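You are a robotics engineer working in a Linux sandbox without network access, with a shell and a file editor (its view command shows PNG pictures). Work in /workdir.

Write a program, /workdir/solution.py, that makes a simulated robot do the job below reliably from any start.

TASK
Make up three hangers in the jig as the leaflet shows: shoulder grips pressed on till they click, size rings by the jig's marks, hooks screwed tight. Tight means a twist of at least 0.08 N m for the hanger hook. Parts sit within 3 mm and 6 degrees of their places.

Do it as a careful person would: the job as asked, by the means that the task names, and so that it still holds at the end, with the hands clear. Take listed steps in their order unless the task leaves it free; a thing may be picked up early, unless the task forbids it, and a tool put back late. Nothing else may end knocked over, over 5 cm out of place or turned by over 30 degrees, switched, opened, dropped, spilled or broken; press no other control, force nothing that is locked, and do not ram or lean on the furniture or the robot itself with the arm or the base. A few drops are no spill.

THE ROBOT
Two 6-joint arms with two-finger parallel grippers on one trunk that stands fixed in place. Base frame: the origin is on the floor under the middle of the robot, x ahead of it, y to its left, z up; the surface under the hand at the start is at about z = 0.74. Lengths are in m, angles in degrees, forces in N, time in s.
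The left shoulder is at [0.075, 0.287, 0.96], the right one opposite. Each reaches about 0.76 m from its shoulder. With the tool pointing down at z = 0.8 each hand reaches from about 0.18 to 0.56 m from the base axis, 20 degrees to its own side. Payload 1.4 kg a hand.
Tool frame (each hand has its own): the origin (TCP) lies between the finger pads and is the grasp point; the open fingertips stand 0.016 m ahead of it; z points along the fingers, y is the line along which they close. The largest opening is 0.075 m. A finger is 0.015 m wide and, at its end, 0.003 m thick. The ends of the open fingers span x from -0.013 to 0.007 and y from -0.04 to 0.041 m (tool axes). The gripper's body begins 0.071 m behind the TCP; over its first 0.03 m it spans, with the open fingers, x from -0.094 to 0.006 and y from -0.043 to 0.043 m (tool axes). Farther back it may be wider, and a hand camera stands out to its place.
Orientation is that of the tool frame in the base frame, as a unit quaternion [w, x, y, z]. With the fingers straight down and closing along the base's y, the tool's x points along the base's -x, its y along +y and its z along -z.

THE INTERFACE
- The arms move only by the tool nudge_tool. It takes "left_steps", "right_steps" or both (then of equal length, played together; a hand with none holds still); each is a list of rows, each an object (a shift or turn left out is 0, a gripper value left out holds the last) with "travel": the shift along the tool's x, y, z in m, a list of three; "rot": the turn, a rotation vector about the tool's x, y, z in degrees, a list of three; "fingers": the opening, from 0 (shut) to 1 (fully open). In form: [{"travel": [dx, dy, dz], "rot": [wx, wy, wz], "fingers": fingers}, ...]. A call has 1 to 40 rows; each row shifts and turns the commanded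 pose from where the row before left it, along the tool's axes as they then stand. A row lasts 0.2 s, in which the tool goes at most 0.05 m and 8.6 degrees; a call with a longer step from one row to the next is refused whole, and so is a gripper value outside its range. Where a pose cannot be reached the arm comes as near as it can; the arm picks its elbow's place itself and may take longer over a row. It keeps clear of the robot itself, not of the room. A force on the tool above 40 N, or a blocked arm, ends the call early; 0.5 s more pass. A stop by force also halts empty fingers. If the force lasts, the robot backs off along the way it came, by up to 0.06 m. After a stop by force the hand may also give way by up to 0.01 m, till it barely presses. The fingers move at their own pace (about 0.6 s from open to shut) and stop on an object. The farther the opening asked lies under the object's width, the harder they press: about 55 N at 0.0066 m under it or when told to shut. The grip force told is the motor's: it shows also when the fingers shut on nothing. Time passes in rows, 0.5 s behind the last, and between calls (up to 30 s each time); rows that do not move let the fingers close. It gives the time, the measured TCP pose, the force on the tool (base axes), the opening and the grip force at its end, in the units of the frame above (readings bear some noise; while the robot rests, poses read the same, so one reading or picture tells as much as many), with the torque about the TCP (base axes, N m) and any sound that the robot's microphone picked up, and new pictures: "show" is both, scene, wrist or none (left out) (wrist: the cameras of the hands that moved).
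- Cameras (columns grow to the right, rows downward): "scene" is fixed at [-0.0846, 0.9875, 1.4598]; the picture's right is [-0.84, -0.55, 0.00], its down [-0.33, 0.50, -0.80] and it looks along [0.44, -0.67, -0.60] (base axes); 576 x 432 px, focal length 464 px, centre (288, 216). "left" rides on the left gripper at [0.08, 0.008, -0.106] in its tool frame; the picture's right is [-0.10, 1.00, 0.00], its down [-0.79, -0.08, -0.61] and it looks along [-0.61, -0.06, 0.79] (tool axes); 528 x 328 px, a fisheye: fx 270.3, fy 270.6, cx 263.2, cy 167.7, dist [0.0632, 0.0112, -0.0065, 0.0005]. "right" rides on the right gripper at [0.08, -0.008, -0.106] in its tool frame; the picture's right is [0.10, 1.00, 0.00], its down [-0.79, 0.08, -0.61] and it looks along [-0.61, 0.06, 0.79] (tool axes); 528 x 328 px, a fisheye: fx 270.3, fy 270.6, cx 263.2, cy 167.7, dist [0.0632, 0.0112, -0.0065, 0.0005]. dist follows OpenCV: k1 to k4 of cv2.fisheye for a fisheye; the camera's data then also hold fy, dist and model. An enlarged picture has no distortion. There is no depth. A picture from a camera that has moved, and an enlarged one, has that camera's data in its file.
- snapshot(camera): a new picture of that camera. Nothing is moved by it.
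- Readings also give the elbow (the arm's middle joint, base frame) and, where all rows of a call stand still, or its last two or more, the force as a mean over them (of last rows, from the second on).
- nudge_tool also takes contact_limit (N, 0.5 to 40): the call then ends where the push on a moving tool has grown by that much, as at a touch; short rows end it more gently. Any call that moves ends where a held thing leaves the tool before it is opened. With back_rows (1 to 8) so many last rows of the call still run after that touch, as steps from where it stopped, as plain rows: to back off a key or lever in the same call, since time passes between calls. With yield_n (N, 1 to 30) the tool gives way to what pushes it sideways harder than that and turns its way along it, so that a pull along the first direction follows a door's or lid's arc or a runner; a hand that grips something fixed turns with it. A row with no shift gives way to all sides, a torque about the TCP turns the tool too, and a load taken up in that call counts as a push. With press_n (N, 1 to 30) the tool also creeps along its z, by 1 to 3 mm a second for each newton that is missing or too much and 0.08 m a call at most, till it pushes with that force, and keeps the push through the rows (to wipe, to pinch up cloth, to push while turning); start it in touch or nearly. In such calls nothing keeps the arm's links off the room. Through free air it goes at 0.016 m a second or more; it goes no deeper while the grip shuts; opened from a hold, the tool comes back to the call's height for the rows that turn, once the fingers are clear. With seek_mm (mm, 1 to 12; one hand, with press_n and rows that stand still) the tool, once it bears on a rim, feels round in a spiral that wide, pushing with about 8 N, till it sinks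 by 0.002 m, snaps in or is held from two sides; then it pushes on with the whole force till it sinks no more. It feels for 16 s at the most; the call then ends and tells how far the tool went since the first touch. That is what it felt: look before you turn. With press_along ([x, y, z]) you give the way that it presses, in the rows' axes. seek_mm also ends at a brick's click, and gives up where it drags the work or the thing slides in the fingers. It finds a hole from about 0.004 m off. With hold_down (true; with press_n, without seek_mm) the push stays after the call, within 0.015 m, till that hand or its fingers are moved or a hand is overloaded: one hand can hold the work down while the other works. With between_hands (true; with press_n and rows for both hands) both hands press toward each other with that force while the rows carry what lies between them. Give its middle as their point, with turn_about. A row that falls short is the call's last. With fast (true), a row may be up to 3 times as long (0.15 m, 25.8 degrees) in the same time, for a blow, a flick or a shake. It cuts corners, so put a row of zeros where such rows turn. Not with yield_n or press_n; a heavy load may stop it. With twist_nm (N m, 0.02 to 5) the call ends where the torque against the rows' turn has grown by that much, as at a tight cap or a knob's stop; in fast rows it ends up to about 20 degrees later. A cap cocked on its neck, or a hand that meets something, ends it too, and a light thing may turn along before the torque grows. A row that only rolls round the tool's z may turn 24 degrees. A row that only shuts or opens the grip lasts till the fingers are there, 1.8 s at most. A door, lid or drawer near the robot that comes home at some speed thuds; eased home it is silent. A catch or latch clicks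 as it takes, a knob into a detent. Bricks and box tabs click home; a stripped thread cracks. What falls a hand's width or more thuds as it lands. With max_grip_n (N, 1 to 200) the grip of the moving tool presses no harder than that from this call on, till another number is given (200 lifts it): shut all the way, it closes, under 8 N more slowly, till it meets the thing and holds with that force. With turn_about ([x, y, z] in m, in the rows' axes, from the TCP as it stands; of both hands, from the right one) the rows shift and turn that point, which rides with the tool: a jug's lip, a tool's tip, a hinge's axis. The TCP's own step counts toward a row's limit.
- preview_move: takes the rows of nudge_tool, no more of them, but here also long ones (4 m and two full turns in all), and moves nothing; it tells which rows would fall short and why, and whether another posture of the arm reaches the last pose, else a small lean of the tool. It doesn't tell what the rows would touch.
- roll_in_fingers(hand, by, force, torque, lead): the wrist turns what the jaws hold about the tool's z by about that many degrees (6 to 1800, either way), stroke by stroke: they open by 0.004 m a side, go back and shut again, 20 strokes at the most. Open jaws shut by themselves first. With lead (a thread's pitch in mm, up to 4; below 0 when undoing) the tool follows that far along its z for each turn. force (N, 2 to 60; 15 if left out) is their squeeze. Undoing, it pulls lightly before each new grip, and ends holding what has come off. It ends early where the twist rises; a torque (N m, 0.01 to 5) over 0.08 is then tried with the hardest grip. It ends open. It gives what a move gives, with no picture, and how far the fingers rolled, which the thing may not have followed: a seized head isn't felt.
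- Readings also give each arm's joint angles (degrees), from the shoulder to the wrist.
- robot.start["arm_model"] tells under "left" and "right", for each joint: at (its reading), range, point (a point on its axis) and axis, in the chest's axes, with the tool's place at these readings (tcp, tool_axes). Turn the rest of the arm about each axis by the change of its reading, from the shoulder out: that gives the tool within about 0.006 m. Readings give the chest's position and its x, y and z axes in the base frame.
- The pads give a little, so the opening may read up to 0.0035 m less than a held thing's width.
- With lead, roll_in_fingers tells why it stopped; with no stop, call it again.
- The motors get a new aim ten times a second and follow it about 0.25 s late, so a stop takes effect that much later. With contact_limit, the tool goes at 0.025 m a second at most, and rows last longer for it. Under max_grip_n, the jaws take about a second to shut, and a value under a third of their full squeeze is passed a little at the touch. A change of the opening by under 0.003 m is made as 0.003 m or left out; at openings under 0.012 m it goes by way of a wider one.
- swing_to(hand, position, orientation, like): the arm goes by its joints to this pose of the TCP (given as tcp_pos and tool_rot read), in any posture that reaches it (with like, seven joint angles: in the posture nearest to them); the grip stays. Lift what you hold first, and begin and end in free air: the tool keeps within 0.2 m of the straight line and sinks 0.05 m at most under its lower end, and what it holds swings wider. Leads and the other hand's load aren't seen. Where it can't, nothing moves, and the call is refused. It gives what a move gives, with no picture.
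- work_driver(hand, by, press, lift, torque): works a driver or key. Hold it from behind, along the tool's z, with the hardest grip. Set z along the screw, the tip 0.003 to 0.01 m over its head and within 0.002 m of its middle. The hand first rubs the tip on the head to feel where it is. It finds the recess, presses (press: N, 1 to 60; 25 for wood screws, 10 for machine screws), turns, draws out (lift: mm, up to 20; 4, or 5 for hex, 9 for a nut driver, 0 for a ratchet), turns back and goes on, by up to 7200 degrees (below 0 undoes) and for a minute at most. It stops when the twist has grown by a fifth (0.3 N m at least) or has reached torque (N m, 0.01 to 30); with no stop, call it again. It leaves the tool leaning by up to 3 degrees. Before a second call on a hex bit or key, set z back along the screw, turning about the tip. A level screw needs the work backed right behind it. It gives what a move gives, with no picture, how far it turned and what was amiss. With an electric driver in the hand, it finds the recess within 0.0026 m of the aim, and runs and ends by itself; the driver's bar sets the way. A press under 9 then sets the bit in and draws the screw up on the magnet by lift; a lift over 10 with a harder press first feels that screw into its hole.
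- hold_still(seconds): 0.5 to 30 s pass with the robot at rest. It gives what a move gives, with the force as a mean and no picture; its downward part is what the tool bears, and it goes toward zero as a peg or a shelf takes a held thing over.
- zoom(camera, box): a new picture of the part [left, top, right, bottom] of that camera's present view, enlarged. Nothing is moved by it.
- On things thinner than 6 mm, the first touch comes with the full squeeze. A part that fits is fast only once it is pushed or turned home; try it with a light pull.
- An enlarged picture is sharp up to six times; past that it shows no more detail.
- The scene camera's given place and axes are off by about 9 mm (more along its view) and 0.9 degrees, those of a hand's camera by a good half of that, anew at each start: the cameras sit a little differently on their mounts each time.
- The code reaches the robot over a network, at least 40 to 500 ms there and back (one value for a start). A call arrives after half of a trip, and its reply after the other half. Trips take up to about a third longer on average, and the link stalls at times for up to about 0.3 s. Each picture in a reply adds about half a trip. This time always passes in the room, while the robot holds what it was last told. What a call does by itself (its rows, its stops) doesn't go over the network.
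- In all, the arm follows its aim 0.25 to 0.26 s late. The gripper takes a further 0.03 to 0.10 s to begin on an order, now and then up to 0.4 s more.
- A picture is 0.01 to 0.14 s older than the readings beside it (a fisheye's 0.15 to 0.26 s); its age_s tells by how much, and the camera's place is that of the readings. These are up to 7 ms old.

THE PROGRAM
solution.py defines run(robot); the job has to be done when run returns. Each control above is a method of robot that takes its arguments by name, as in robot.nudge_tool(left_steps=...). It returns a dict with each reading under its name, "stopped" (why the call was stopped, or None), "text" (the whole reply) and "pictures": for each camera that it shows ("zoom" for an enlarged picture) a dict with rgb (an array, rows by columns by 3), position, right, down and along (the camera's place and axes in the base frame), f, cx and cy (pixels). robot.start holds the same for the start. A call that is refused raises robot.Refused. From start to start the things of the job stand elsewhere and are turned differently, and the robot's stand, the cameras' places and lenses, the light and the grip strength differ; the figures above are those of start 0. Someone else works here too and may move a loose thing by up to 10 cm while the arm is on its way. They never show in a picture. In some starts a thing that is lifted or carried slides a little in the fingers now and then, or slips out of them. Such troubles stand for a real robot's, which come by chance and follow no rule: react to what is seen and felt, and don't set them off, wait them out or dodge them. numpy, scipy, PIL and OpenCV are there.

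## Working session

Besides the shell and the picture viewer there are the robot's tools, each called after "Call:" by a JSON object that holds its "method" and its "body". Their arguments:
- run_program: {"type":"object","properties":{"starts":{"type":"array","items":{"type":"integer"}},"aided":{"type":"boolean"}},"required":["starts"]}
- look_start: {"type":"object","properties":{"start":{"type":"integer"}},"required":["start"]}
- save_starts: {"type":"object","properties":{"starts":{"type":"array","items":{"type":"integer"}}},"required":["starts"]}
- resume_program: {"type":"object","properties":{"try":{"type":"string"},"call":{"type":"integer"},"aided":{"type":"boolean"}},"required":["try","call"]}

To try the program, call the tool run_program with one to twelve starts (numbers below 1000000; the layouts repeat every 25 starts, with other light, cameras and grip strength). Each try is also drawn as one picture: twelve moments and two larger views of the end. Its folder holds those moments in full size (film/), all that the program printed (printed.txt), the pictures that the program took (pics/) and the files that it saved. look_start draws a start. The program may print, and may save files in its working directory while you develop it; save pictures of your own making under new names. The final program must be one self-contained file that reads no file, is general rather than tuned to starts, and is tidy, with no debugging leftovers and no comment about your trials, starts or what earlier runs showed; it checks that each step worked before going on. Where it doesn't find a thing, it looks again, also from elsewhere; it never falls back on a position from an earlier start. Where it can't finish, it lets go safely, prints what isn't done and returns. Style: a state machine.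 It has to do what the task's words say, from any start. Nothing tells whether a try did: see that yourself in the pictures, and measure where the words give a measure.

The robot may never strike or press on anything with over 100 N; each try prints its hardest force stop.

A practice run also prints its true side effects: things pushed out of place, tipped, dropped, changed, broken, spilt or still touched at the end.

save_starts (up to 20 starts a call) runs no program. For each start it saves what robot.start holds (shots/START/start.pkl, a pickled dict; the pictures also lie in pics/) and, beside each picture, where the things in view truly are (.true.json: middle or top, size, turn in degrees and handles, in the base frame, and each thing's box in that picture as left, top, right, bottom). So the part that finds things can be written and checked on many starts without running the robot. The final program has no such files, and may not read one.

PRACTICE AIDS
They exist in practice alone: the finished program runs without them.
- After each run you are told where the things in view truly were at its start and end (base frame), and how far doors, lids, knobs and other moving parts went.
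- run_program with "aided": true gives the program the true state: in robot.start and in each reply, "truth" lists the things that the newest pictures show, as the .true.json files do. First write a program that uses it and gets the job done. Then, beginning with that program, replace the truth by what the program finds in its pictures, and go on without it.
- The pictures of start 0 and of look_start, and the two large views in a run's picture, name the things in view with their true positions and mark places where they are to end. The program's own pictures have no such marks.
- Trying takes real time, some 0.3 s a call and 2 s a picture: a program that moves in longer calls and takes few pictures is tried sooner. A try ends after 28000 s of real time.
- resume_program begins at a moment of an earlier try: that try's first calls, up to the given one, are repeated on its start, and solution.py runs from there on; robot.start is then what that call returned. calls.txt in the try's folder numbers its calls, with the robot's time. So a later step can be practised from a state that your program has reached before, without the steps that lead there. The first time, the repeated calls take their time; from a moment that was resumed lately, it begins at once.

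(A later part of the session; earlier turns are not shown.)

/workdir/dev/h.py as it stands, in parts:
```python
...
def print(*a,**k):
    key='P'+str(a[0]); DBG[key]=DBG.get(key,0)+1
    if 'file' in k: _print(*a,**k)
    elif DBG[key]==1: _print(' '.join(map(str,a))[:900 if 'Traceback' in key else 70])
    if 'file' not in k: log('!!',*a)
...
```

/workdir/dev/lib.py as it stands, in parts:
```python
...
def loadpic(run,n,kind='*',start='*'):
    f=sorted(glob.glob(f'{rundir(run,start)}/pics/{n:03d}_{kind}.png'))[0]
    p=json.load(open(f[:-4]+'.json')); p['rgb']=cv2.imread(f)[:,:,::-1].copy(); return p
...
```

```bash
cd /workdir && cat src/b_vision.py && cat dev/lib.py dev/ck.py dev/ed.py dev/h.py
```

```text
# ---------------------------------------------------------------- pictures

# Tests on the logarithms of red, green and blue, each taken against that of the bare table.
COLOURS = {'pale': lambda r, g, b: (b - r > 0.11) & (abs(r - g) < 0.35) & (g > -0.9),
           'brown': lambda r, g, b: (r - g > 0.08) & (r - g < 0.65) & (g < -0.35) & (b - g > -0.45),
           'brass': lambda r, g, b: (b - g < -0.13) & (r - g > -0.3) & (r - g < 0.45),
           'yellow': lambda r, g, b: (b - g < -0.35) & (abs(r - g) < 0.3) & (g > -0.9),
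           'green': lambda r, g, b: r - g < -0.45,
           'red': lambda r, g, b: r - g > 0.65}


class View:
    """One picture with its lens; `pose` is where the camera is taken to be, `tone` how the table looks to it."""

    def __init__(self, picture, tone=np.zeros(3)):
        self.rgb, self.tone = picture['rgb'], tone
        self.smooth = cv2.GaussianBlur(self.rgb.astype(np.float32), (0, 0), 0.8)
        u, _, v = np.linalg.svd(np.array([picture[k] for k in ('right', 'down', 'along')], float).T)
        self.pose = shift(*picture['position'])
        self.pose[:3, :3] = u @ v
        self.focal = np.array([picture['f'], picture.get('fy', picture['f'])])
        self.centre = np.array([picture['cx'], picture['cy']]) - 0.5
        self.dist = np.array(picture['dist']) if picture.get('model') == 'fisheye' else None

    def _stretch(self, theta):
        t2, k = theta * theta, self.dist
        return 1 + t2 * (k[0] + t2 * (k[1] + t2 * (k[2] + t2 * k[3])))

    def pixels(self, points):
        """Pixels of points given in the camera's frame."""
        if self.dist is None:
            return points[..., :2] / np.maximum(points[..., 2:], 1e-4) * self.focal + self.centre
        radius = np.hypot(points[..., 0], points[..., 1]) + 1e-12
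        theta = np.minimum(np.arctan2(radius, points[..., 2]), 1.6)
        return points[..., :2] * (theta * self._stretch(theta) / radius)[..., None] * self.focal + self.centre

    def project(self, points):
        return self.pixels(carry(inverse(self.pose), points))

    def rays(self, pixels):
        flat = (np.asarray(pixels, float) - self.centre) / self.focal
        if self.dist is None:
            local = np.concatenate([flat, np.ones_like(flat[..., :1])], -1)
        else:
            radius = np.linalg.norm(flat, axis=-1, keepdims=True) + 1e-12
            theta = radius
            for _ in range(6):
                theta = radius / self._stretch(theta)
            local = np.concatenate([flat * np.sin(theta) / radius, np.cos(theta)], -1)
        return unit(local) @ self.pose[:3, :3].T

    def on_level(self, pixels, z):
        rays = self.rays(pixels)
        return self.pose[:3, 3] + rays * (z - self.pose[2, 3]) / np.minimum(rays[..., 2:], -1e-3)

    def inside(self, pixels, margin=2):
        size = np.array(self.rgb.shape[1::-1])
        return ((pixels >= margin) & (pixels <= size - 1 - margin)).all(-1)

    def sample(self, pixels, image=None):
        """Interpolated values at pixels of shape (n, m, 2)."""
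        pixels = pixels.astype(np.float32)
        return cv2.remap(self.smooth if image is None else image, pixels[..., 0], pixels[..., 1],
                         cv2.INTER_LINEAR, borderMode=cv2.BORDER_REPLICATE)

    def shows(self, colour, pixels):
        """Which pixels, of shape (n, m, 2), have this colour."""
        return COLOURS[colour](*np.moveaxis(np.log(self.sample(pixels) + 6) - self.tone, 2, 0))


# ---------------------------------------------------------------- shapes

class Solid:
    """A convex body, as far as it hides things."""

    def __init__(self, corners):
        hull = ConvexHull(corners)
        self.corners, self.planes = hull.points[hull.vertices], np.unique(hull.equations.round(6), axis=0)
        self.middle = (self.corners.min(0) + self.corners.max(0)) / 2
        self.radius = np.linalg.norm(self.corners - self.middle, axis=1).max()

    def hides(self, eye, points, margin):
        """Which points lie behind the body, grown by the margin, as seen from the eye."""
        back = eye - points
        along = np.clip(((self.middle - points) * back).sum(1) / (back * back).sum(1), 0, 1)
        near = np.linalg.norm(points + along[:, None] * back - self.middle, axis=1) < self.radius + abs(margin)
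        out = np.zeros(len(points), bool)
        if near.any():
            height = points[near] @ self.planes[:, :3].T + self.planes[:, 3] - margin
            rate = back[near] @ self.planes[:, :3].T
            rate[rate == 0] = 1e-12
            enter = np.where(rate < 0, -height / rate, 0).max(1)
            leave = np.where(rate > 0, -height / rate, 1).min(1)
            out[near] = np.maximum(enter, 0) < np.minimum(leave, 1)
        return out

    def distance(self, points):
        """A lower bound of each point's distance from the body; negative inside."""
        return (points @ self.planes[:, :3].T + self.planes[:, 3]).max(-1)


def extrude(outline, axis, low, high):
    """Corners (m) of an outline (mm) drawn out along an axis."""
    outline = np.array(outline, float)
    return np.vstack([np.insert(outline, axis, end, 1) for end in (low, high)]) * MM


def rectangle(a0, a1, b0, b1):
    return [(a0, b0), (a1, b0), (a1, b1), (a0, b1)]


def block(x0, x1, y0, y1, z0, z1):
    return extrude(rectangle(x0, x1, y0, y1), 2, z0, z1)


def rounded(corners, radius):
    """Corners of a body grown all round by a radius (mm)."""
    return (corners[:, None] + np.vstack([np.eye(3), -np.eye(3)]) * radius * MM).reshape(-1, 3)


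def prism_edges(corners, radius=0.0):
    n = len(corners) // 2
    pairs = [(i + k, (i + 1) % n + k) for k in (0, n) for i in range(n)] + [(i, i + n) for i in range(n)]
    return [(corners[a], corners[b], radius * MM) for a, b in pairs]


def disc(radius, sides=24):
    turns = np.arange(sides) * 2 * np.pi / sides
    return radius * np.c_[np.cos(turns), np.sin(turns)]


def path_edges(points, radius=0.0):
    """Edges along a path (mm). With a radius they are round rods, which show their two flanks."""
    points = np.array(points, float) * MM
    return [(a, b, radius * MM) for a, b in zip(points[:-1], points[1:])]


def rim(radius, z):
    points = np.insert(disc(radius, 36), 2, z, 1)
    return path_edges(np.vstack([points, points[:1]]))


class Shape:
    """A thing's solids and the edges that it shows in a picture."""

    def __init__(self, solids, edges=(), spacing=2 * MM):
        self.solids = [Solid(corners) for corners in solids]
        self.corners = np.vstack([solid.corners for solid in self.solids])
        self.core = np.vstack([0.7 * solid.corners + 0.3 * solid.middle for solid in self.solids])
        rows = [np.zeros((0, 7))]
        for a, b, radius in edges:
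            count = max(1, int(round(np.linalg.norm(b - a) / spacing)))
            points = a + (b - a) * ((np.arange(count) + 0.5) / count)[:, None]
            rows += [np.c_[points, np.tile([*unit(b - a), flank], (count, 1))] for flank in {radius, -radius}]
        rows = np.vstack(rows)
        self.points, self.tangents, self.flanks = rows[:, :3], rows[:, 3:6], rows[:, 6:]
        both = np.vstack([self.corners, self.points])
        self.low, self.high = both.min(0), both.max(0)
        self.middle, self.radius = (self.low + self.high) / 2, np.linalg.norm(self.high - self.low) / 2

    def distance(self, points, most):
        """A lower bound of the least distance of these points from the solids, capped at `most`."""
        near = points[((points > self.low - most) & (points < self.high + most)).all(1)]
        return min([most] + [solid.distance(near).min() for solid in self.solids if len(near)])

    def hides(self, eye, points, margin):
        out = np.zeros(len(points), bool)
        for solid in self.solids:
            out |= solid.hides(eye, points, margin)
        return out

    def edge_points(self, eye):
        return self.points + self.flanks * unit(np.cross(self.tangents, eye - self.points))

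    def outline(self, eye):
        """Edge points and their directions that an eye (in the thing's frame) sees."""
        points = self.edge_points(eye)
        seen = ~self.hides(eye, points, -0.15 * MM)
        return points[seen], self.tangents[seen]


def separation(shape, pose, other, other_pose, most):
    """How far apart two placed shapes are, capped at `most`."""
    between = inverse(other_pose) @ pose
    if np.linalg.norm(carry(between, shape.middle) - other.middle) > shape.radius + other.radius + most:
        return most
    return min(other.distance(carry(between, shape.points), most),
               shape.distance(carry(inverse(between), other.points), most))


def unhidden(view, points, screens, margin=0.7 * MM):
    """Which points are in the picture and not behind a screen, that is a (shape, pose)."""
    seen = view.inside(view.project(points), 4)
    for shape, pose in screens:
        back = inverse(pose)
        seen[seen] = ~shape.hides(carry(back, view.pose[:3, 3]), carry(back, points[seen]), margin)
    return seen


# ---------------------------------------------------------------- fitting shapes to pictures

MODEL_ERROR, INDEPENDENT_EDGES, FEWEST_EDGES, FULL_SUPPORT = 0.12 * MM, 24, 30, 0.79


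class Trace:
    """The edges of a picture that lie near a shape's outline."""

    def __init__(self, view, shape, pose, screens, reach, most=700):
        self.view, self.to_camera = view, inverse(view.pose)
        points, tangents = shape.outline(carry(inverse(pose), view.pose[:3, 3]))
        seen = np.flatnonzero(unhidden(view, carry(pose, points), screens))
        if len(seen) > most:
            seen = seen[np.linspace(0, len(seen) - 1, most).astype(int)]
        points, tangents = points[seen], tangents[seen]
        pixels = view.project(carry(pose, points))
        along = view.project(carry(pose, points + tangents * 1e-5)) - pixels
        length = np.linalg.norm(along, axis=1)
        keep = length > 0.25 * np.median(length) if len(length) else np.zeros(0, bool)
        self.points, self.pixels, along = points[keep], pixels[keep], unit(along[keep])
        self.normals = np.c_[-along[:, 1], along[:, 0]]
        self.offsets = self.strength = np.zeros((len(self.points), 1))
        if len(self.points):
            self._find_edges(along, reach)

    def _find_edges(self, along, reach):
        steps = np.arange(-reach - 1.5, reach + 1.6, 0.5)
        line = self.pixels[:, None] + steps[:, None] * self.normals[:, None]
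        strands = [self.view.sample(line + k * along[:, None]) for k in (-1.5, 0, 1.5)]
        profile = sum(strands) / 3
        across = np.linalg.norm(profile[:, 2:] - profile[:, :-2], axis=2)
        lengthwise = np.linalg.norm(strands[2] - strands[0], axis=2)[:, 2:-2] / 3
        before, here, after = across[:, :-2], across[:, 1:-1], across[:, 2:]
        peak = (here >= before) & (here > after) & (lengthwise < 0.6 * here)
        contrast = here / (0.5 * profile[:, 2:-2].mean(2) + 40)
        strength = np.where(peak, np.clip((contrast - 0.02) / 0.07, 0, 1), 0)
        offsets = steps[2:-2] + 0.25 * (after - before) / np.maximum(2 * here - before - after, 1e-3)
        best = np.argsort(-strength + 1e-3 * abs(steps[2:-2]), axis=1)[:, :6]
        self.offsets, self.strength = np.take_along_axis(offsets, best, 1), np.take_along_axis(strength, best, 1)

    def pull(self, pose, width):
        """Per point: how far the edge lies off (px), a weight, and the change per step of the pose."""
        placed = self.to_camera @ pose
        local = carry(placed, self.points)
        pixels = self.view.pixels(local)
        gaps = self.offsets - ((pixels - self.pixels) * self.normals).sum(1)[:, None]
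        likely = self.strength * np.exp(-0.5 * (gaps / width) ** 2)
        total = likely.sum(1) + 1e-9
        slope = np.stack([((self.view.pixels(local + 1e-6 * axis) - pixels) * self.normals).sum(1) * 1e6
                          for axis in placed[:3, :3].T], 1)
        return (likely * gaps).sum(1) / total, total / (total + 0.25), np.c_[slope, np.cross(self.points, slope)]


class Fit:
    """A shape's pose fitted to pictures, from a guess whose doubt is given per axis of the shape (m, rad)."""

    def __init__(self, shape, views, guess, doubt, screens=(), reaches=(8, 4, 2), start=None, most=700):
        doubt = np.asarray(doubt, float)
        prior = np.diag(doubt ** -2.0) if doubt.ndim == 1 else np.linalg.inv(doubt)
        self.pose = guess if start is None else start
        self.information, self.support, self.count = np.zeros((6, 6)), 0.0, 0
        for reach in reaches:
            traces = [Trace(view, shape, self.pose, screens, reach, most) for view in views]
            self.count = sum(len(trace.points) for trace in traces)
            if self.count < 8:
                self.support = 0.0
                break
            for width in np.geomspace(reach / 2, max(reach / 5, 0.6), 4):
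                gaps, weights, slopes = map(np.concatenate, zip(*(t.pull(self.pose, width) for t in traces)))
                noise = max(width / 2, 0.4) ** 2 + (MODEL_ERROR * np.linalg.norm(slopes[:, :3], axis=1)) ** 2
                weights = weights / (noise * max(1.0, weights.sum() / (INDEPENDENT_EDGES * len(views))))
                self.information = slopes.T @ (slopes * weights[:, None])
                pull = slopes.T @ (weights * gaps) - prior @ step_between(guess, self.pose)
                self.pose = self.pose @ from_step(np.linalg.solve(self.information + prior, pull))
            self.support = np.concatenate([t.pull(self.pose, 0.9)[1] for t in traces]).mean() / 0.8
        self.covariance, moved = np.linalg.inv(self.information + prior), step_between(guess, self.pose)
        self.surprise = moved @ prior @ moved


def best_shifts(view, shape, pose, screens, reach, count=3):
    """Shifts (px) of a shape's outline within the reach that lay it best on the picture's edges."""
    trace = Trace(view, shape, pose, screens, 1, 400)
    if len(trace.points) < 8:
        return []
    light = 0.5 * view.smooth.mean(2) + 40
    gx, gy = (cv2.Sobel(view.smooth, cv2.CV_32F, a, b, scale=1 / 8) for a, b in ((1, 0), (0, 1)))
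    bins = np.round(np.arctan2(trace.normals[:, 1], trace.normals[:, 0]) * 8 / np.pi).astype(int) % 8
    score = np.zeros((2 * reach + 1, 2 * reach + 1), np.float32)
    for k in np.unique(bins):
        c, s = np.float32(np.cos(k * np.pi / 8)), np.float32(np.sin(k * np.pi / 8))
        edge = np.linalg.norm(c * gx + s * gy, axis=2) - 1.5 * np.linalg.norm(c * gy - s * gx, axis=2)
        edge = cv2.dilate(np.clip((edge / light - 0.02) / 0.08, 0, 1), np.ones((3, 3)))
        edge = np.pad(cv2.GaussianBlur(edge, (0, 0), 1.2), reach, constant_values=edge.mean())
        for u, v in np.round(trace.pixels[bins == k]).astype(int):
            score += edge[v:v + 2 * reach + 1, u:u + 2 * reach + 1]
    rows, cols = np.nonzero(score == cv2.dilate(score, np.ones((9, 9))))
    order = np.argsort(-score[rows, cols])[:count]
    return [(trace.pixels.mean(0), np.array([cols[i], rows[i]]) - reach) for i in order]


def colour_share(views, thing, pose, screens):
    """How much of a thing at this pose, as far as it is in sight, has the thing's colour."""
    points, hits = carry(pose, thing.shape.core), [[False]]
    for view in views:
        pixels = view.project(points[unhidden(view, points, screens)])
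        hits += [view.shows(thing.colour, pixels[None])[0]] if len(pixels) else []
    return np.concatenate(hits).mean()


def shifted_starts(view, shape, pose, doubt, screens):
    """Poses, swung about the eye from this one, whose outlines lie best on the picture's edges."""
    eye = shift(*view.pose[:3, 3])
    distance = np.linalg.norm(carry(pose, shape.middle) - eye[:3, 3])
    reach = int(np.clip(3 * np.sqrt(doubt.diagonal()[:3].max()) * view.focal[0] / distance, 8, 150))
    turns = [np.cross(view.rays(middle), view.rays(middle + offset))
             for middle, offset in best_shifts(view, shape, pose, screens, reach)]
    return [eye @ from_step(np.r_[0, 0, 0, turn]) @ inverse(eye) @ pose for turn in turns]


def search_fit(thing, views, guess, doubt, screens, starts=(), rounds=5):
    """The best Fit for a guess that may be many pixels off; the doubt is a covariance.

    Till a fit is beyond doubt, the search begins anew, in turn near the guess and near the best fit so far.
    """
    fits = [Fit(thing.shape, views, guess, doubt, screens, start=start) for start in (guess, *starts)]
    trial, random = guess, np.random.default_rng(0)
    for attempt in range(rounds):
        for view in views:
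            for start in shifted_starts(view, thing.shape, trial, doubt, screens):
                fit = Fit(thing.shape, [view], guess, doubt, screens, (10, 6, 4, 2), start)
                fits.append(Fit(thing.shape, views, guess, doubt, screens, start=fit.pose) if views[1:] else fit)
        most = max(fit.count for fit in fits) + 1
        for fit in fits:
            fit.share = colour_share(views, thing, fit.pose, screens)
            fit.score = fit.support * np.sqrt(fit.count / most) + 0.3 * fit.share - 0.006 * fit.surprise
        fits = [max(fits, key=lambda fit: fit.score)]
        if fits[0].support > FULL_SUPPORT or most <= FEWEST_EDGES:
            break
        trial = (guess, fits[0].pose)[attempt % 2] @ from_step(random.multivariate_normal(np.zeros(6), doubt / 2))
    best = fits[0]
    best.good = best.count >= FEWEST_EDGES and best.support > max(thing.least_support, 0.72 - 0.5 * best.share)
    return best
import glob,json,pickle,sys,time
_src=''.join(open(f).read() for f in sorted(glob.glob('/workdir/src/[a-y]_*.py')))
exec(compile(_src,'/workdir/dev/_all.py','exec')); open('/workdir/dev/_all.py','w').write(_src)
from mont import mont
np.set_printoptions(precision=2,suppress=True,linewidth=200)
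def rundir(run,start='*'): return sorted(glob.glob(f'/workdir/runs/{run:03d}_start{start}'))[0]
def loadpic(run,n,kind='*',start='*'):
    f=sorted(glob.glob(f'{rundir(run,start)}/pics/{n:03d}_{kind}.png'))[0]
    p=json.load(open(f[:-4]+'.json')); p['rgb']=cv2.imread(f)[:,:,::-1].copy(); return p
def overlay(view,items,s=1,screens=(),im=None,col=(0,255,0)):
    if im is None: im=cv2.resize(view.rgb[:,:,::-1],None,fx=s,fy=s,interpolation=cv2.INTER_CUBIC)
    for shape,pose in items:
        P=carry(pose,shape.outline(carry(inverse(pose),view.pose[:3,3]))[0]); P=P[unhidden(view,P,screens)]
        uv=np.round((view.project(P)+.5)*s-.5).astype(int); im[uv[:,1],uv[:,0]]=col
    return im
def wire(view,corners,im,s=1,col=(0,200,255)):
    H=ConvexHull(corners)
    for i,(tri,nb) in enumerate(zip(H.simplices,H.neighbors)):
        for k in range(3):
            if H.equations[i,:3]@H.equations[nb[k],:3]<0.999:
                a,b=corners[np.delete(tri,k)]; uv=(view.project(a+(b-a)*np.linspace(0,1,12)[:,None])+.5)*s-.5
                cv2.polylines(im,[np.round(uv.clip(-5000,5000)).astype(np.int32)],False,col,1)
    return im
from lib import *
import lib,os,time,pickle
exec(open('/workdir/dev/h.py').read().split('class Counting')[0],lib.__dict__); lib.NOTE=lambda *a:None
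class R: n=0
def ck(run,start,call=None):
    d=rundir(run,start); calls=sorted(int(f.split('/ck')[-1][:-4]) for f in glob.glob(d+'/ck*.pkl'))
    call=calls[-1] if call is None else max(c for c in calls if c<=call)
    return lib.load(R(),f'{d}/ck{call}.pkl')[0]
def sub(p,a,b,n=1):
    p='/workdir/'+(p if '/' in p else __import__('glob').glob(f'/workdir/src/{p}_*.py')[0][9:])
    s=open(p).read(); assert s.count(a)>=1,(p,a); open(p,'w').write(s.replace(a,b) if n==0 else s.replace(a,b,n))
def cut(p,a,b,new):
    p='/workdir/'+(p if '/' in p else __import__('glob').glob(f'/workdir/src/{p}_*.py')[0][9:])
    s=open(p).read(); i=s.index(a); j=s.index(b,i+1) if b else len(s); open(p,'w').write(s[:i]+new+s[j:])
# dev harness (never part of the final program)
import os,json,io,glob,traceback,re,resource
DBG={'n':0,'log':None,'t0':time.process_time(),'truth':None}
LAST=None; MESS=None; STOP=None; RESUME=None; VERBOSE=False
def log(*a):
    if DBG['log'] is None: DBG['log']=open('log.txt','a')
    print(*a,file=DBG['log'],flush=True)
def fmt(v,d=1): return ' '.join(f'{x:.{d}f}' for x in v)
def off(a,b): return fmt(step_between(a,b)/MM_DEG)
def tilt_of(T): return f'{angle_between(T[:3,2],[0,0,-1]):.0f}'
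class Stop(BaseException): pass
def PEEK(tag,a): pass
def NOTE(tag,*a):
    PEEK(tag,a)
    if tag=='call':
        arm,r=a
        if VERBOSE: log('   c',arm.robot.n,arm.hand[0],'aim',fmt(arm.aim),'| lag',fmt(arm.aim-np.delete(r[arm.hand+'_joint angles'],2)),'| F',fmt(r[arm.hand+'_force']),'|',[l for l in r['text'].split('\n') if not l.startswith(('clock','left','right','chest'))])
        if r.get('heard'): log('  HEARD',r['heard'],'call',arm.robot.n)
        odd=[l for l in r['text'].split('\n') if not l.startswith(('clock','left_','right_','chest')) and 'joints allow' not in l]
        key=re.sub(r'[-\d.]+','#',' '.join(odd)); DBG[key]=DBG.get(key,0)+1
        if (DBG[key]<=1 and odd and odd!=['']) or (DBG[key]<12 and re.search('short|clear|slip|left the|not ',key)): log('  TEXT',arm.robot.n,' '.join(odd)[:300],'| q',fmt(arm.q,0))
        if r['stopped']: log('  STOPPED',r['stopped'],'call',arm.robot.n,'F',fmt(r[arm.hand+'_force']))
    elif tag=='fit':
        arm,thing,views,fit=a; ns=[]
        for view in views:
            DBG['n']+=1; n=DBG['n']; ns.append(n)
            im=view.rgb[:,:,::-1].copy()
            P=carry(fit.pose,thing.shape.outline(carry(inverse(fit.pose),view.pose[:3,3]))[0]); P=P[unhidden(view,P,())]
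            uv=np.round(view.project(P)).astype(int); im[uv[:,1],uv[:,0]]=(0,255,0) if fit.good else (0,0,255)
            cv2.putText(im,f'{n} {thing.kind} {fit.support:.2f} {fit.share:.2f}',(4,16),0,.55,(0,255,255),2); cv2.imwrite(f'o{n:03d}.jpg',im,[1,92])
        d=step_between(thing.pose,fit.pose); d=np.r_[thing.pose[:3,:3]@d[:3],thing.pose[:3,:3]@d[3:]]/MM_DEG
        log(f'  o{",".join(map(str,ns))} c{arm.robot.n} {arm.hand[0]} {thing.kind}{"*" if thing is arm.load else ""} {fit.support:.2f}/{fit.count}/{fit.share:.2f}/{fit.surprise:.0f}{"" if fit.good else " BAD"} | {fmt(d)}')
    elif tag=='state':
        job,state=a; DBG['job']=job; robot=job.cell.robot; extra=''
        if state is State.PICK:
            t=job.transfer; extra=f'{t.thing.kind} at {fmt(t.thing.pose[:2,3],3)} {t.arm.hand} w{t.grasp.width/MM:.0f} {"final" if t.final else "relay"} tilt {tilt_of(t.thing.pose@t.grasp.pose)}>{tilt_of(t.spot.pose@t.grasp.pose)}'
        log(f'{state.name} call {robot.n} cpu {time.process_time()-DBG["t0"]:.0f} [{job.place}] {extra}')
        if state in(State.CHOOSE,State.FASTEN,State.DELIVER): save(job,state,f'ck{robot.n}.pkl')
        if STOP and eval(STOP): raise Stop
        if MESS and state is State.CHOOSE and job.marks and 'messed' not in DBG and job.place and job.place.kind=='bar' and job.place.slot==2 and eval(MESS):
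            DBG['messed']=1; mess(job)
    elif tag=='stud':
        eye,view,fit,stud=a; log(f'  stud {eye.hand[0]} {stud.support:.2f}/{stud.count}',fmt(step_between(fit.pose,stud.pose)[:2]/MM,2))
        im=cv2.resize(view.rgb[:,:,::-1],None,fx=3,fy=3,interpolation=cv2.INTER_CUBIC)
        for pose,col in ((fit.pose,(0,0,255)),(stud.pose,(0,255,0))):
            uv=np.round((view.project(carry(pose,STUD.edge_points(carry(inverse(pose),view.pose[:3,3]))))+.5)*3-.5).astype(int); uv=uv[((uv>0)&(uv<np.array(im.shape[1::-1]))).all(1)]; im[uv[:,1],uv[:,0]]=col
        if len(uv):
            u,v=uv.mean(0).astype(int).clip(110); cv2.imwrite(f's{DBG["n"]:03d}.jpg',im[v-110:v+110,u-110:u+110],[1,92])
    elif tag=='crept': pass
    elif tag=='nudge':
        if VERBOSE: log('   want',fmt(a[2],2),'| got',fmt(a[0].q-a[1],2),'| stick',fmt(a[0].stickiness.ravel(),1))
    elif tag=='gripped': log('  gap',round(a[0].gap/MM,1),'off',fmt(a[2]/MM_DEG),'q',fmt(a[0].q,0))
    elif tag=='miss': log('  miss',fmt(a[0].landing_miss(a[1],a[2]),2),'q',fmt(a[0].q,0))
    elif tag=='lined': log('  lined',a[0],fmt(a[1],2))
    elif tag=='depth': log('  depth',off(a[1],a[0].pose))
    elif tag=='home': DBG['home']=a[1]; log('  depth',off(a[1],a[0].pose))
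    elif tag=='press': log('  press',a[1],f'{abs(a[2]).max():.1f} lag {abs(a[0].aim-a[0].q).max():.1f}',fmt(carry(inverse(DBG['home'])@a[0].tool,a[3])/MM),'tilt',tilt_of(a[0].tool),a[0].heard)
    elif tag=='turned': log(f'  turned {a[1]:.0f} F{a[2]:.0f} gap {a[0].gap/MM:.1f} lag',fmt(a[0].aim-a[0].q))
    elif tag=='marks': log('  marks',{c:(len(p),round(np.median(p)/MM) if p else None) for c,p in a[0].items()})
    else: log(' ',tag,*a)
def mess(job):
    cell=job.cell; gone=[]
    def tip(thing,axis):
        goals=table_spots(cell,thing,[(resting(thing.shape,from_step(np.r_[0,0,0,axis*73*DEG])@thing.pose),0.0)],0.03)
        c,t=plan_route(cell,thing,goals,[],[])
        log('MESS tip',thing.kind,c)
        if not t: return
        take(cell,t.arm,thing,t.grasp); put_down(cell,t.arm,spot_for_load(cell,t.arm,goals))
        log('MESS now',fmt(thing.pose[2,:3]),fmt(thing.middle,3))
    def drop(thing):
        goals=[s._replace(pose=raised(s.pose,0.02)) for s in table_spots(cell,thing,[(rx(20),0.0)],0.07)]
        c,t=plan_route(cell,thing,goals,[],[])
        log('MESS drop',thing.kind,c)
        if not t: return
        take(cell,t.arm,thing,t.grasp); cell.travel(t.arm,t.arm.joints(t.spot.pose@inverse(t.arm.hold))); let_go(t.arm); log('MESS at',fmt(thing.middle,3))
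    grips=cell.of_kind('grip'); ring=cell.of_kind('ring')[0]; hook=cell.of_kind('hook')[1]
    for f,thing in [(lambda g:tip(g,g.pose[:3,1]),grips[0]),(lambda g:(tip(g,g.pose[:3,1]),tip(g,g.pose[:3,1])),grips[1]),(lambda g:tip(g,g.pose[:3,0]),grips[2]),(lambda g:tip(g,g.pose[:3,1]),ring),(drop,hook)]:
        try: f(thing)
        except Trouble as e: log('MESS trouble',e); job.recover()
        gone.append(thing)
    for thing in gone: job.forget(thing)
    log('MESS done')
def shared(robot): return {'robot':robot,**{k:v.shape for k,v in KINDS.items()},**{k:v for k,v in globals().items() if isinstance(v,type) and k[0].isupper() and k not in('Rotation','ConvexHull')}}
def save(job,state,name):
    ids={id(v):k for k,v in shared(job.cell.robot).items()}
    class P(pickle.Pickler):
        def persistent_id(s,o):
            if id(o) in ids: return ids[id(o)]
            if isinstance(o,View): return 'lens:'+[a.hand for a in job.cell.arms if a.lens is o][0]
        def reducer_override(s,o):
            if isinstance(o,(Transfer,Grasp,Spot)): return type(o),tuple(o)
            return NotImplemented
    with open(name,'wb') as f: P(f).dump((job,state.name,job.cell.robot.n))
    if not os.path.exists('lens.pkl'): pickle.dump({a.hand:vars(a.lens) for a in job.cell.arms},open('lens.pkl','wb'))
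def load(robot,path):
    sh=shared(robot); lenses=pickle.load(open(os.path.dirname(path)+'/lens.pkl','rb'))
    class U(pickle.Unpickler):
        def persistent_load(s,k):
            if k.startswith('lens:'): v=View.__new__(View); vars(v).update(lenses[k[5:]]); return v
            return sh[k]
    return U(open(path,'rb')).load()
class Counting:
    def __init__(s,robot,n=0): s.r,s.n,s.start,s.Refused=robot,n,robot.start,robot.Refused
    def __getattr__(s,name):
        def call(**k):
            if LAST and s.n>=LAST: raise Stop
            out=getattr(s.r,name)(**k); s.n+=1; return out
        return call
_print=print
def print(*a,**k):
    key='P'+str(a[0]); DBG[key]=DBG.get(key,0)+1
    if 'file' in k: _print(*a,**k)
    elif DBG[key]==1: _print(' '.join(map(str,a))[:900 if 'Traceback' in key else 70])
    if 'file' not in k: log('!!',*a)
def run(robot):
    robot=Counting(robot)
    if robot.start['clock']>1:
        job,name,robot.n=load(robot,RESUME); state=State[name]
    else: job,state=Job(robot),State.WAKE
    try: job.work(state)
    except Stop: pass
    except Exception: print(traceback.format_exc()[-900:])
    pickle.dump([(t.kind,t.colour,t.pose) for t in [job.cell.jig]+job.cell.things if t],open('things.pkl','wb'))
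    print('calls',robot.n,'cpu',round(time.process_time()-DBG['t0']),'done',sum(p.done for p in job.places),'MB',resource.getrusage(0).ru_maxrss//1024)
```

```bash
cd /workdir/dev && cat > t140.py <<'E'
from ck import *
ims=[]
for s in (60,62,65,68):
    for n,k in ((11,'left'),(12,'left'),(20,'right'),(21,'right')):
        try: p=loadpic(44,n,k,s)
        except Exception: continue
        if p.get('model')=='fisheye': ims.append(p['rgb'][:,:,::-1]); print(s,n,k)
rows=[np.hstack(ims[i:i+2]) for i in range(0,len(ims)-1,2)]
cv2.imwrite('/workdir/m.png',np.vstack(rows))
E
python3 t140.py; ls ../runs/044_start60/pics | head -30; ls ../runs/044_start60/ck*|head -5; cat ../src/e_arm.py
```

```text
60 11 left
60 20 right
62 11 left
62 20 right
65 11 left
65 20 right
68 11 left
68 20 right
000_left.json
000_left.png
000_right.json
000_right.png
000_scene.json
000_scene.png
011_left.json
011_left.png
012_zoom.json
012_zoom.png
013_zoom.json
013_zoom.png
020_right.json
020_right.png
021_zoom.json
021_zoom.png
022_zoom.json
022_zoom.png
026_zoom.json
026_zoom.png
028_right.json
028_right.png
029_zoom.json
029_zoom.png
030_zoom.json
030_zoom.png
031_zoom.json
031_zoom.png
032_zoom.json
032_zoom.png
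../runs/044_start60/ck1000.pkl
../runs/044_start60/ck1020.pkl
../runs/044_start60/ck1077.pkl
../runs/044_start60/ck109.pkl
../runs/044_start60/ck124.pkl


# ---------------------------------------------------------------- driving an arm

FRICTION, LOAD_FRICTION = np.array([0.22, 0.38, 0.75, 0.55, 0.63, 0.6]), np.array([0, 0.085, 0, 0.2, 0, 0])
NUDGE_SCATTER = np.array([0.06, 0.08, 0.1, 0.06, 0.05, 0.05])
STIFFNESS = np.array([80, 80, 80, 10, 10, 10]) * DEG
FULL_GAP = 0.075
SHOULDER = np.eye(6)[1]
PARKED = np.array([-35, -25, 95, 60, 90, 0.0])


class Trouble(Exception):
    """A step did not go as planned; `lost` is a thing whose place is no longer known."""

    def __init__(self, text, lost=None):
        super().__init__(text)
        self.lost = lost


class Unseen(Trouble):
    """The cameras do not show a thing where it should be."""


class SlidOff(Trouble):
    """The fingers have slid off what they held."""


def best_nudge(slope, miss):
    """The joint changes that best undo a miss, given that each joint that moves lands a little off."""
    choices = []
    for used in itertools.product((0.0, 1.0), repeat=6):
        part = slope * used
        change = np.linalg.solve(part.T @ part + 0.05 * np.eye(6), part.T @ miss)
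        choices.append((((miss - part @ change) ** 2).sum() + ((part * NUDGE_SCATTER) ** 2).sum(), change))
    return min(choices[1:], key=lambda choice: choice[0])[1]


class Arm:
    """One arm: its readings, its calibration, and moves planned in joint space."""

    def __init__(self, robot, hand):
        self.robot, self.hand = robot, hand
        self.model, self.camera = Calibration(hand), camera_mount(hand)
        self.q, self.trend = np.delete(robot.start[hand + '_joint angles'], 2), np.zeros(6)
        self.aim, self.synced, self.stickiness = self.q, False, np.zeros((2, 6))
        self.lens, self.tone = View(robot.start['pictures'][hand]), np.zeros(3)
        self.load, self.hold, self.held_gap, self.heard = None, None, 0.0, ''
        self.read(robot.start)

    def read(self, reply):
        """Takes in a reply; the joint and pose readings together are finer than either."""
        q = np.delete(reply[self.hand + '_joint angles'], 2)
        miss = reply[self.hand + '_tcp_pos'] - forward(q, self.hand)[:3, 3]
        slope = jacobian(q, self.hand)[:3]
        q = q + slope.T @ np.linalg.solve(slope @ slope.T + np.eye(3) * (2.5 * MM) ** 2, miss)
        change = q - self.q
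        self.trend = np.clip(self.trend + change / 0.15, -1, 1)
        self.model.fade(abs(change).max())
        self.q, self.gap = q, reply[self.hand + '_finger_gap']
        self.heard += str(reply.get('heard') or '')
        if reply.get('stopped'):
            self.aim, self.synced = self.q, False
        if self.load is not None:
            self.load.pose = self.tool @ self.hold
            if self.gap < self.held_gap / 2:
                lost, self.load = self.load, None
                raise Trouble(f'the {lost.kind} slipped out of the fingers', lost)

    @property
    def tool(self):
        return self.model.tool(self.q, self.trend)

    @property
    def parked(self):
        return abs(self.q - PARKED).max() < 5

    def joints(self, pose):
        return self.model.joints(pose, self.trend)

    def friction(self, q):
        """How far each joint trails its command in this posture."""
        return FRICTION + LOAD_FRICTION * abs(gravity_torques(q, self.hand))

    def rest(self):
        self.read(self.robot.hold_still(seconds=0.5))

    def sync(self, lift=0.0):
        """Makes the commanded pose known again by naming it outright, with the shoulder lifted by some degrees."""
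        pose = forward(self.q - SHOULDER * lift, self.hand)
        x, y, z, w = Rotation.from_matrix(pose[:3, :3]).as_quat()
        with contextlib.suppress(self.robot.Refused):
            self.read(self.robot.swing_to(hand=self.hand, position=pose[:3, 3].tolist(), orientation=[w, x, y, z],
                                          like=np.insert(self.q, 2, 0).tolist()))
            self.aim, self.synced = joints_for(pose, self.hand), True

    def _call(self, rows, **options):
        reply = self.robot.nudge_tool(**{self.hand + '_steps': rows}, **options)
        NOTE('call', self, reply)
        self.read(reply)
        if reply['stopped']:
            kind = SlidOff if 'left the tool' in reply['stopped'] else Trouble
            raise kind(f'the {self.hand} arm was stopped: {reply["stopped"]}')

    def drive(self, aims, pace=1.0, dwell=0):
        """Commands these joint angles in turn. Pace 1 is full speed; `dwell` adds rows at rest."""
        if not np.isfinite(aims).all():
            raise Trouble(f'the {self.hand} arm cannot reach that far')
        rows, pose = [], forward(self.aim, self.hand)
        for aim in aims:
            speeds = np.array([jacobian(q, self.hand) @ (aim - self.aim) for q in np.linspace(self.aim, aim, 7)])
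            size = max((np.linalg.norm(speeds.reshape(-1, 2, 3), axis=2) / [0.04, 7 * DEG]).max(),
                       abs(aim - self.aim).max() / 6)
            for q in np.linspace(self.aim, aim, int(size / pace) + 2)[1:]:
                last, pose = pose, forward(q, self.hand)
                step = step_between(last, pose)
                rows.append({'travel': step[:3].tolist(), 'rot': (step[3:] / DEG).tolist()})
            self.aim = np.array(aim, float)
        rows += [{}] * dwell
        for first in range(0, len(rows), 40):
            self._call(rows[first:first + 40])

    def move(self, path, pace=1.0, slack=5.0):
        """Takes the joints along a path, each aimed ahead by what friction will hold it back."""
        aims = [q + self.friction(q) * np.clip((q - last) / 0.15, -1, 1) for last, q in zip([self.q, *path], path)]
        self.drive(aims, pace)
        if abs(self.q - path[-1]).max() > slack:
            self.aim, self.synced = self.q, False
            raise Trouble(f'the {self.hand} arm did not arrive')

    def glide(self, goal, pace=0.4):
        """Takes the tool to a pose in a straight line."""
        start = self.tool
        step = step_between(start, goal)
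        count = int(max(np.linalg.norm(step[:3]) / (8 * MM), np.linalg.norm(step[3:]) / (4 * DEG))) + 1
        self.move([self.joints(start @ from_step(step * (k + 1) / count)) for k in range(count)], pace)

    def relax(self):
        """Commands the present posture, so that no joint creeps on."""
        self.drive([self.q])

    def nudge(self, change):
        """Pushes joints just past their friction and lets go again; learns how hard to push."""
        start, way, joints = self.q, np.sign(change), np.arange(6)
        side, friction = (way > 0).astype(int), self.friction(start)
        self.drive([start + change + way * (friction + self.stickiness[side, joints])] * 3 + [start + change])
        NOTE('nudge', self, start, change)
        short = np.clip(way * (start + change - self.q), -0.4, 0.4)
        stuck = abs(self.q - start) < 0.4 * abs(change)
        self.stickiness[side, joints] += 0.3 * short + 0.06 * stuck
        self.stickiness = np.clip(self.stickiness, -friction, 1.0)

    def _miss(self, q, goal, point):
        """The shift of a point that rides with the tool, and the turn, from a posture to a goal; in the room's axes."""
        tool = self.model.tool(q, self.trend)
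        return np.r_[carry(goal, point) - carry(tool, point), tool[:3, :3] @ step_between(tool, goal)[3:]]

    def _slope(self, q, point):
        return jacobian(q, self.hand, carry(forward(q, self.hand), point))

    def settle(self, goal, tolerance, point=np.zeros(3), tries=8):
        """Nudges single joints till the tool has the goal pose, within a tolerance (mm, degrees) at the point."""
        scale = MM_DEG * tolerance
        for _ in range(tries):
            miss = self._miss(self.q, goal, point) / scale
            if abs(miss).max() <= 1:
                break
            self.nudge(best_nudge(self._slope(self.q, point) / scale[:, None], miss))

    def landing(self, point, height):
        """The readings at which the shoulder alone brings a point that rides with the tool to this height."""
        q = self.q
        for _ in range(3):
            q = q + SHOULDER * (height - carry(self.model.tool(q, self.trend), point)[2]) / self._slope(q, point)[2, 1]
        return q

    def landing_miss(self, goal, point):
        return self._miss(self.landing(point, carry(goal, point)[2]), goal, point) / MM_DEG

    def line_up(self, goal, tolerance, point, hover=10.5 * MM, tries=14):
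        """Hovers over the goal pose, so that the shoulder alone would lower the tool onto it."""
        floor = carry(goal, point)[2]
        for attempt in range(tries):
            miss, q = self.landing_miss(goal, point) / tolerance, self.landing(point, floor)
            slope, change = self._slope(q, point), np.zeros(6)
            if abs(miss).max() > 1:
                level = slope - np.outer(slope[:, 1], slope[2] / slope[2, 1])
                change = best_nudge(level / (MM_DEG * tolerance)[:, None], miss) * (1 - SHOULDER)
            height = carry(self.tool, point)[2] + slope[2] @ change - floor
            if abs(height - hover) > 5.5 * MM:
                change = change + SHOULDER * (hover - height) / slope[2, 1]
            if not change.any():
                break
            self.nudge(change)
        NOTE('lined', attempt, self.landing_miss(goal, point))

    def lower(self, point, height):
        """Brings a point that rides with the tool to this height by the shoulder alone."""
        q = self.landing(point, height)
        self.drive([q + SHOULDER * self.friction(q) * np.sign(q - self.q)], 0.06, dwell=2)
        self.relax()

    def deflection(self, q, force, point):
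        """How far beyond a posture the command must lie for a blocked point of the tool to push with a force."""
        spring = self._slope(q, point)[:3].T @ force / DEG / STIFFNESS
        return spring + np.clip(spring, -self.friction(q), self.friction(q))

    def fingers(self, gap, force=200):
        self._call([{'fingers': float(np.clip(gap / FULL_GAP, 0, 1))}], max_grip_n=force)

    def _picture(self, point, radius):
        if point is None:
            return self.robot.snapshot(camera=self.hand)['pictures'][self.hand]
        local = carry(inverse(self.tool @ self.camera), point)
        half = np.clip(self.lens.focal[0] * np.arctan2(radius, np.linalg.norm(local)), 40, 163)
        middle = np.clip(self.lens.pixels(local), half, np.array(self.lens.rgb.shape[1::-1]) - half)
        box = np.r_[middle - half, middle + half].round().astype(int).tolist()
        return self.robot.zoom(camera=self.hand, box=box)['pictures']['zoom']

    def look(self, point=None, radius=0.0):
        """A picture from the hand's camera at rest: whole, or enlarged about a ball in the room."""
        for _ in range(3):
            view = View(self._picture(point, radius), self.tone)
            crept = step_between(view.pose, forward(self.q, self.hand) @ camera_mount(self.hand))[3:]
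            if np.linalg.norm(crept) < 0.22 * DEG:
                break
            NOTE('crept', np.linalg.norm(crept) / DEG)
            self.rest()
        view.pose = self.tool @ self.camera
        return view

    def find_camera(self, view):
        """Finds the camera's true place on the hand from where it sees the fingers."""
        view.pose, outline = camera_mount(self.hand), finger_outline(self.gap)
        fits = []
        for depth in (-10 * MM, 0, 10 * MM):
            guess = shift(*view.pose[:3, 2] * depth)
            for middle, offset in best_shifts(view, outline, guess, (), 45, 2):
                start = shift(*(view.rays(middle + offset) - view.rays(middle)) * (0.13 + depth)) @ guess
                fits.append(Fit(outline, [view], np.eye(4), [8 * MM] * 3 + [0.5 * DEG] * 3, (), (6, 4, 2), start))
        best = max(fits, key=lambda fit: fit.support)
        if best.support > 0.7:
            self.camera = inverse(best.pose) @ view.pose
        return best.support > 0.7

    def screen(self):
        """The hand as something that hides part of its own picture."""
        return hand_shape(round(self.gap / MM), False), self.tool

    def body(self):
        """The arm and its hand as placed shapes; none while it is parked out of the way."""
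        if self.parked:
            return []
        links = self.model.links(self.q)
        return [(hand_shape(round(self.gap / MM)), links[-1])] + [(shape, links[k]) for k, shape in LIMBS.items()]
```

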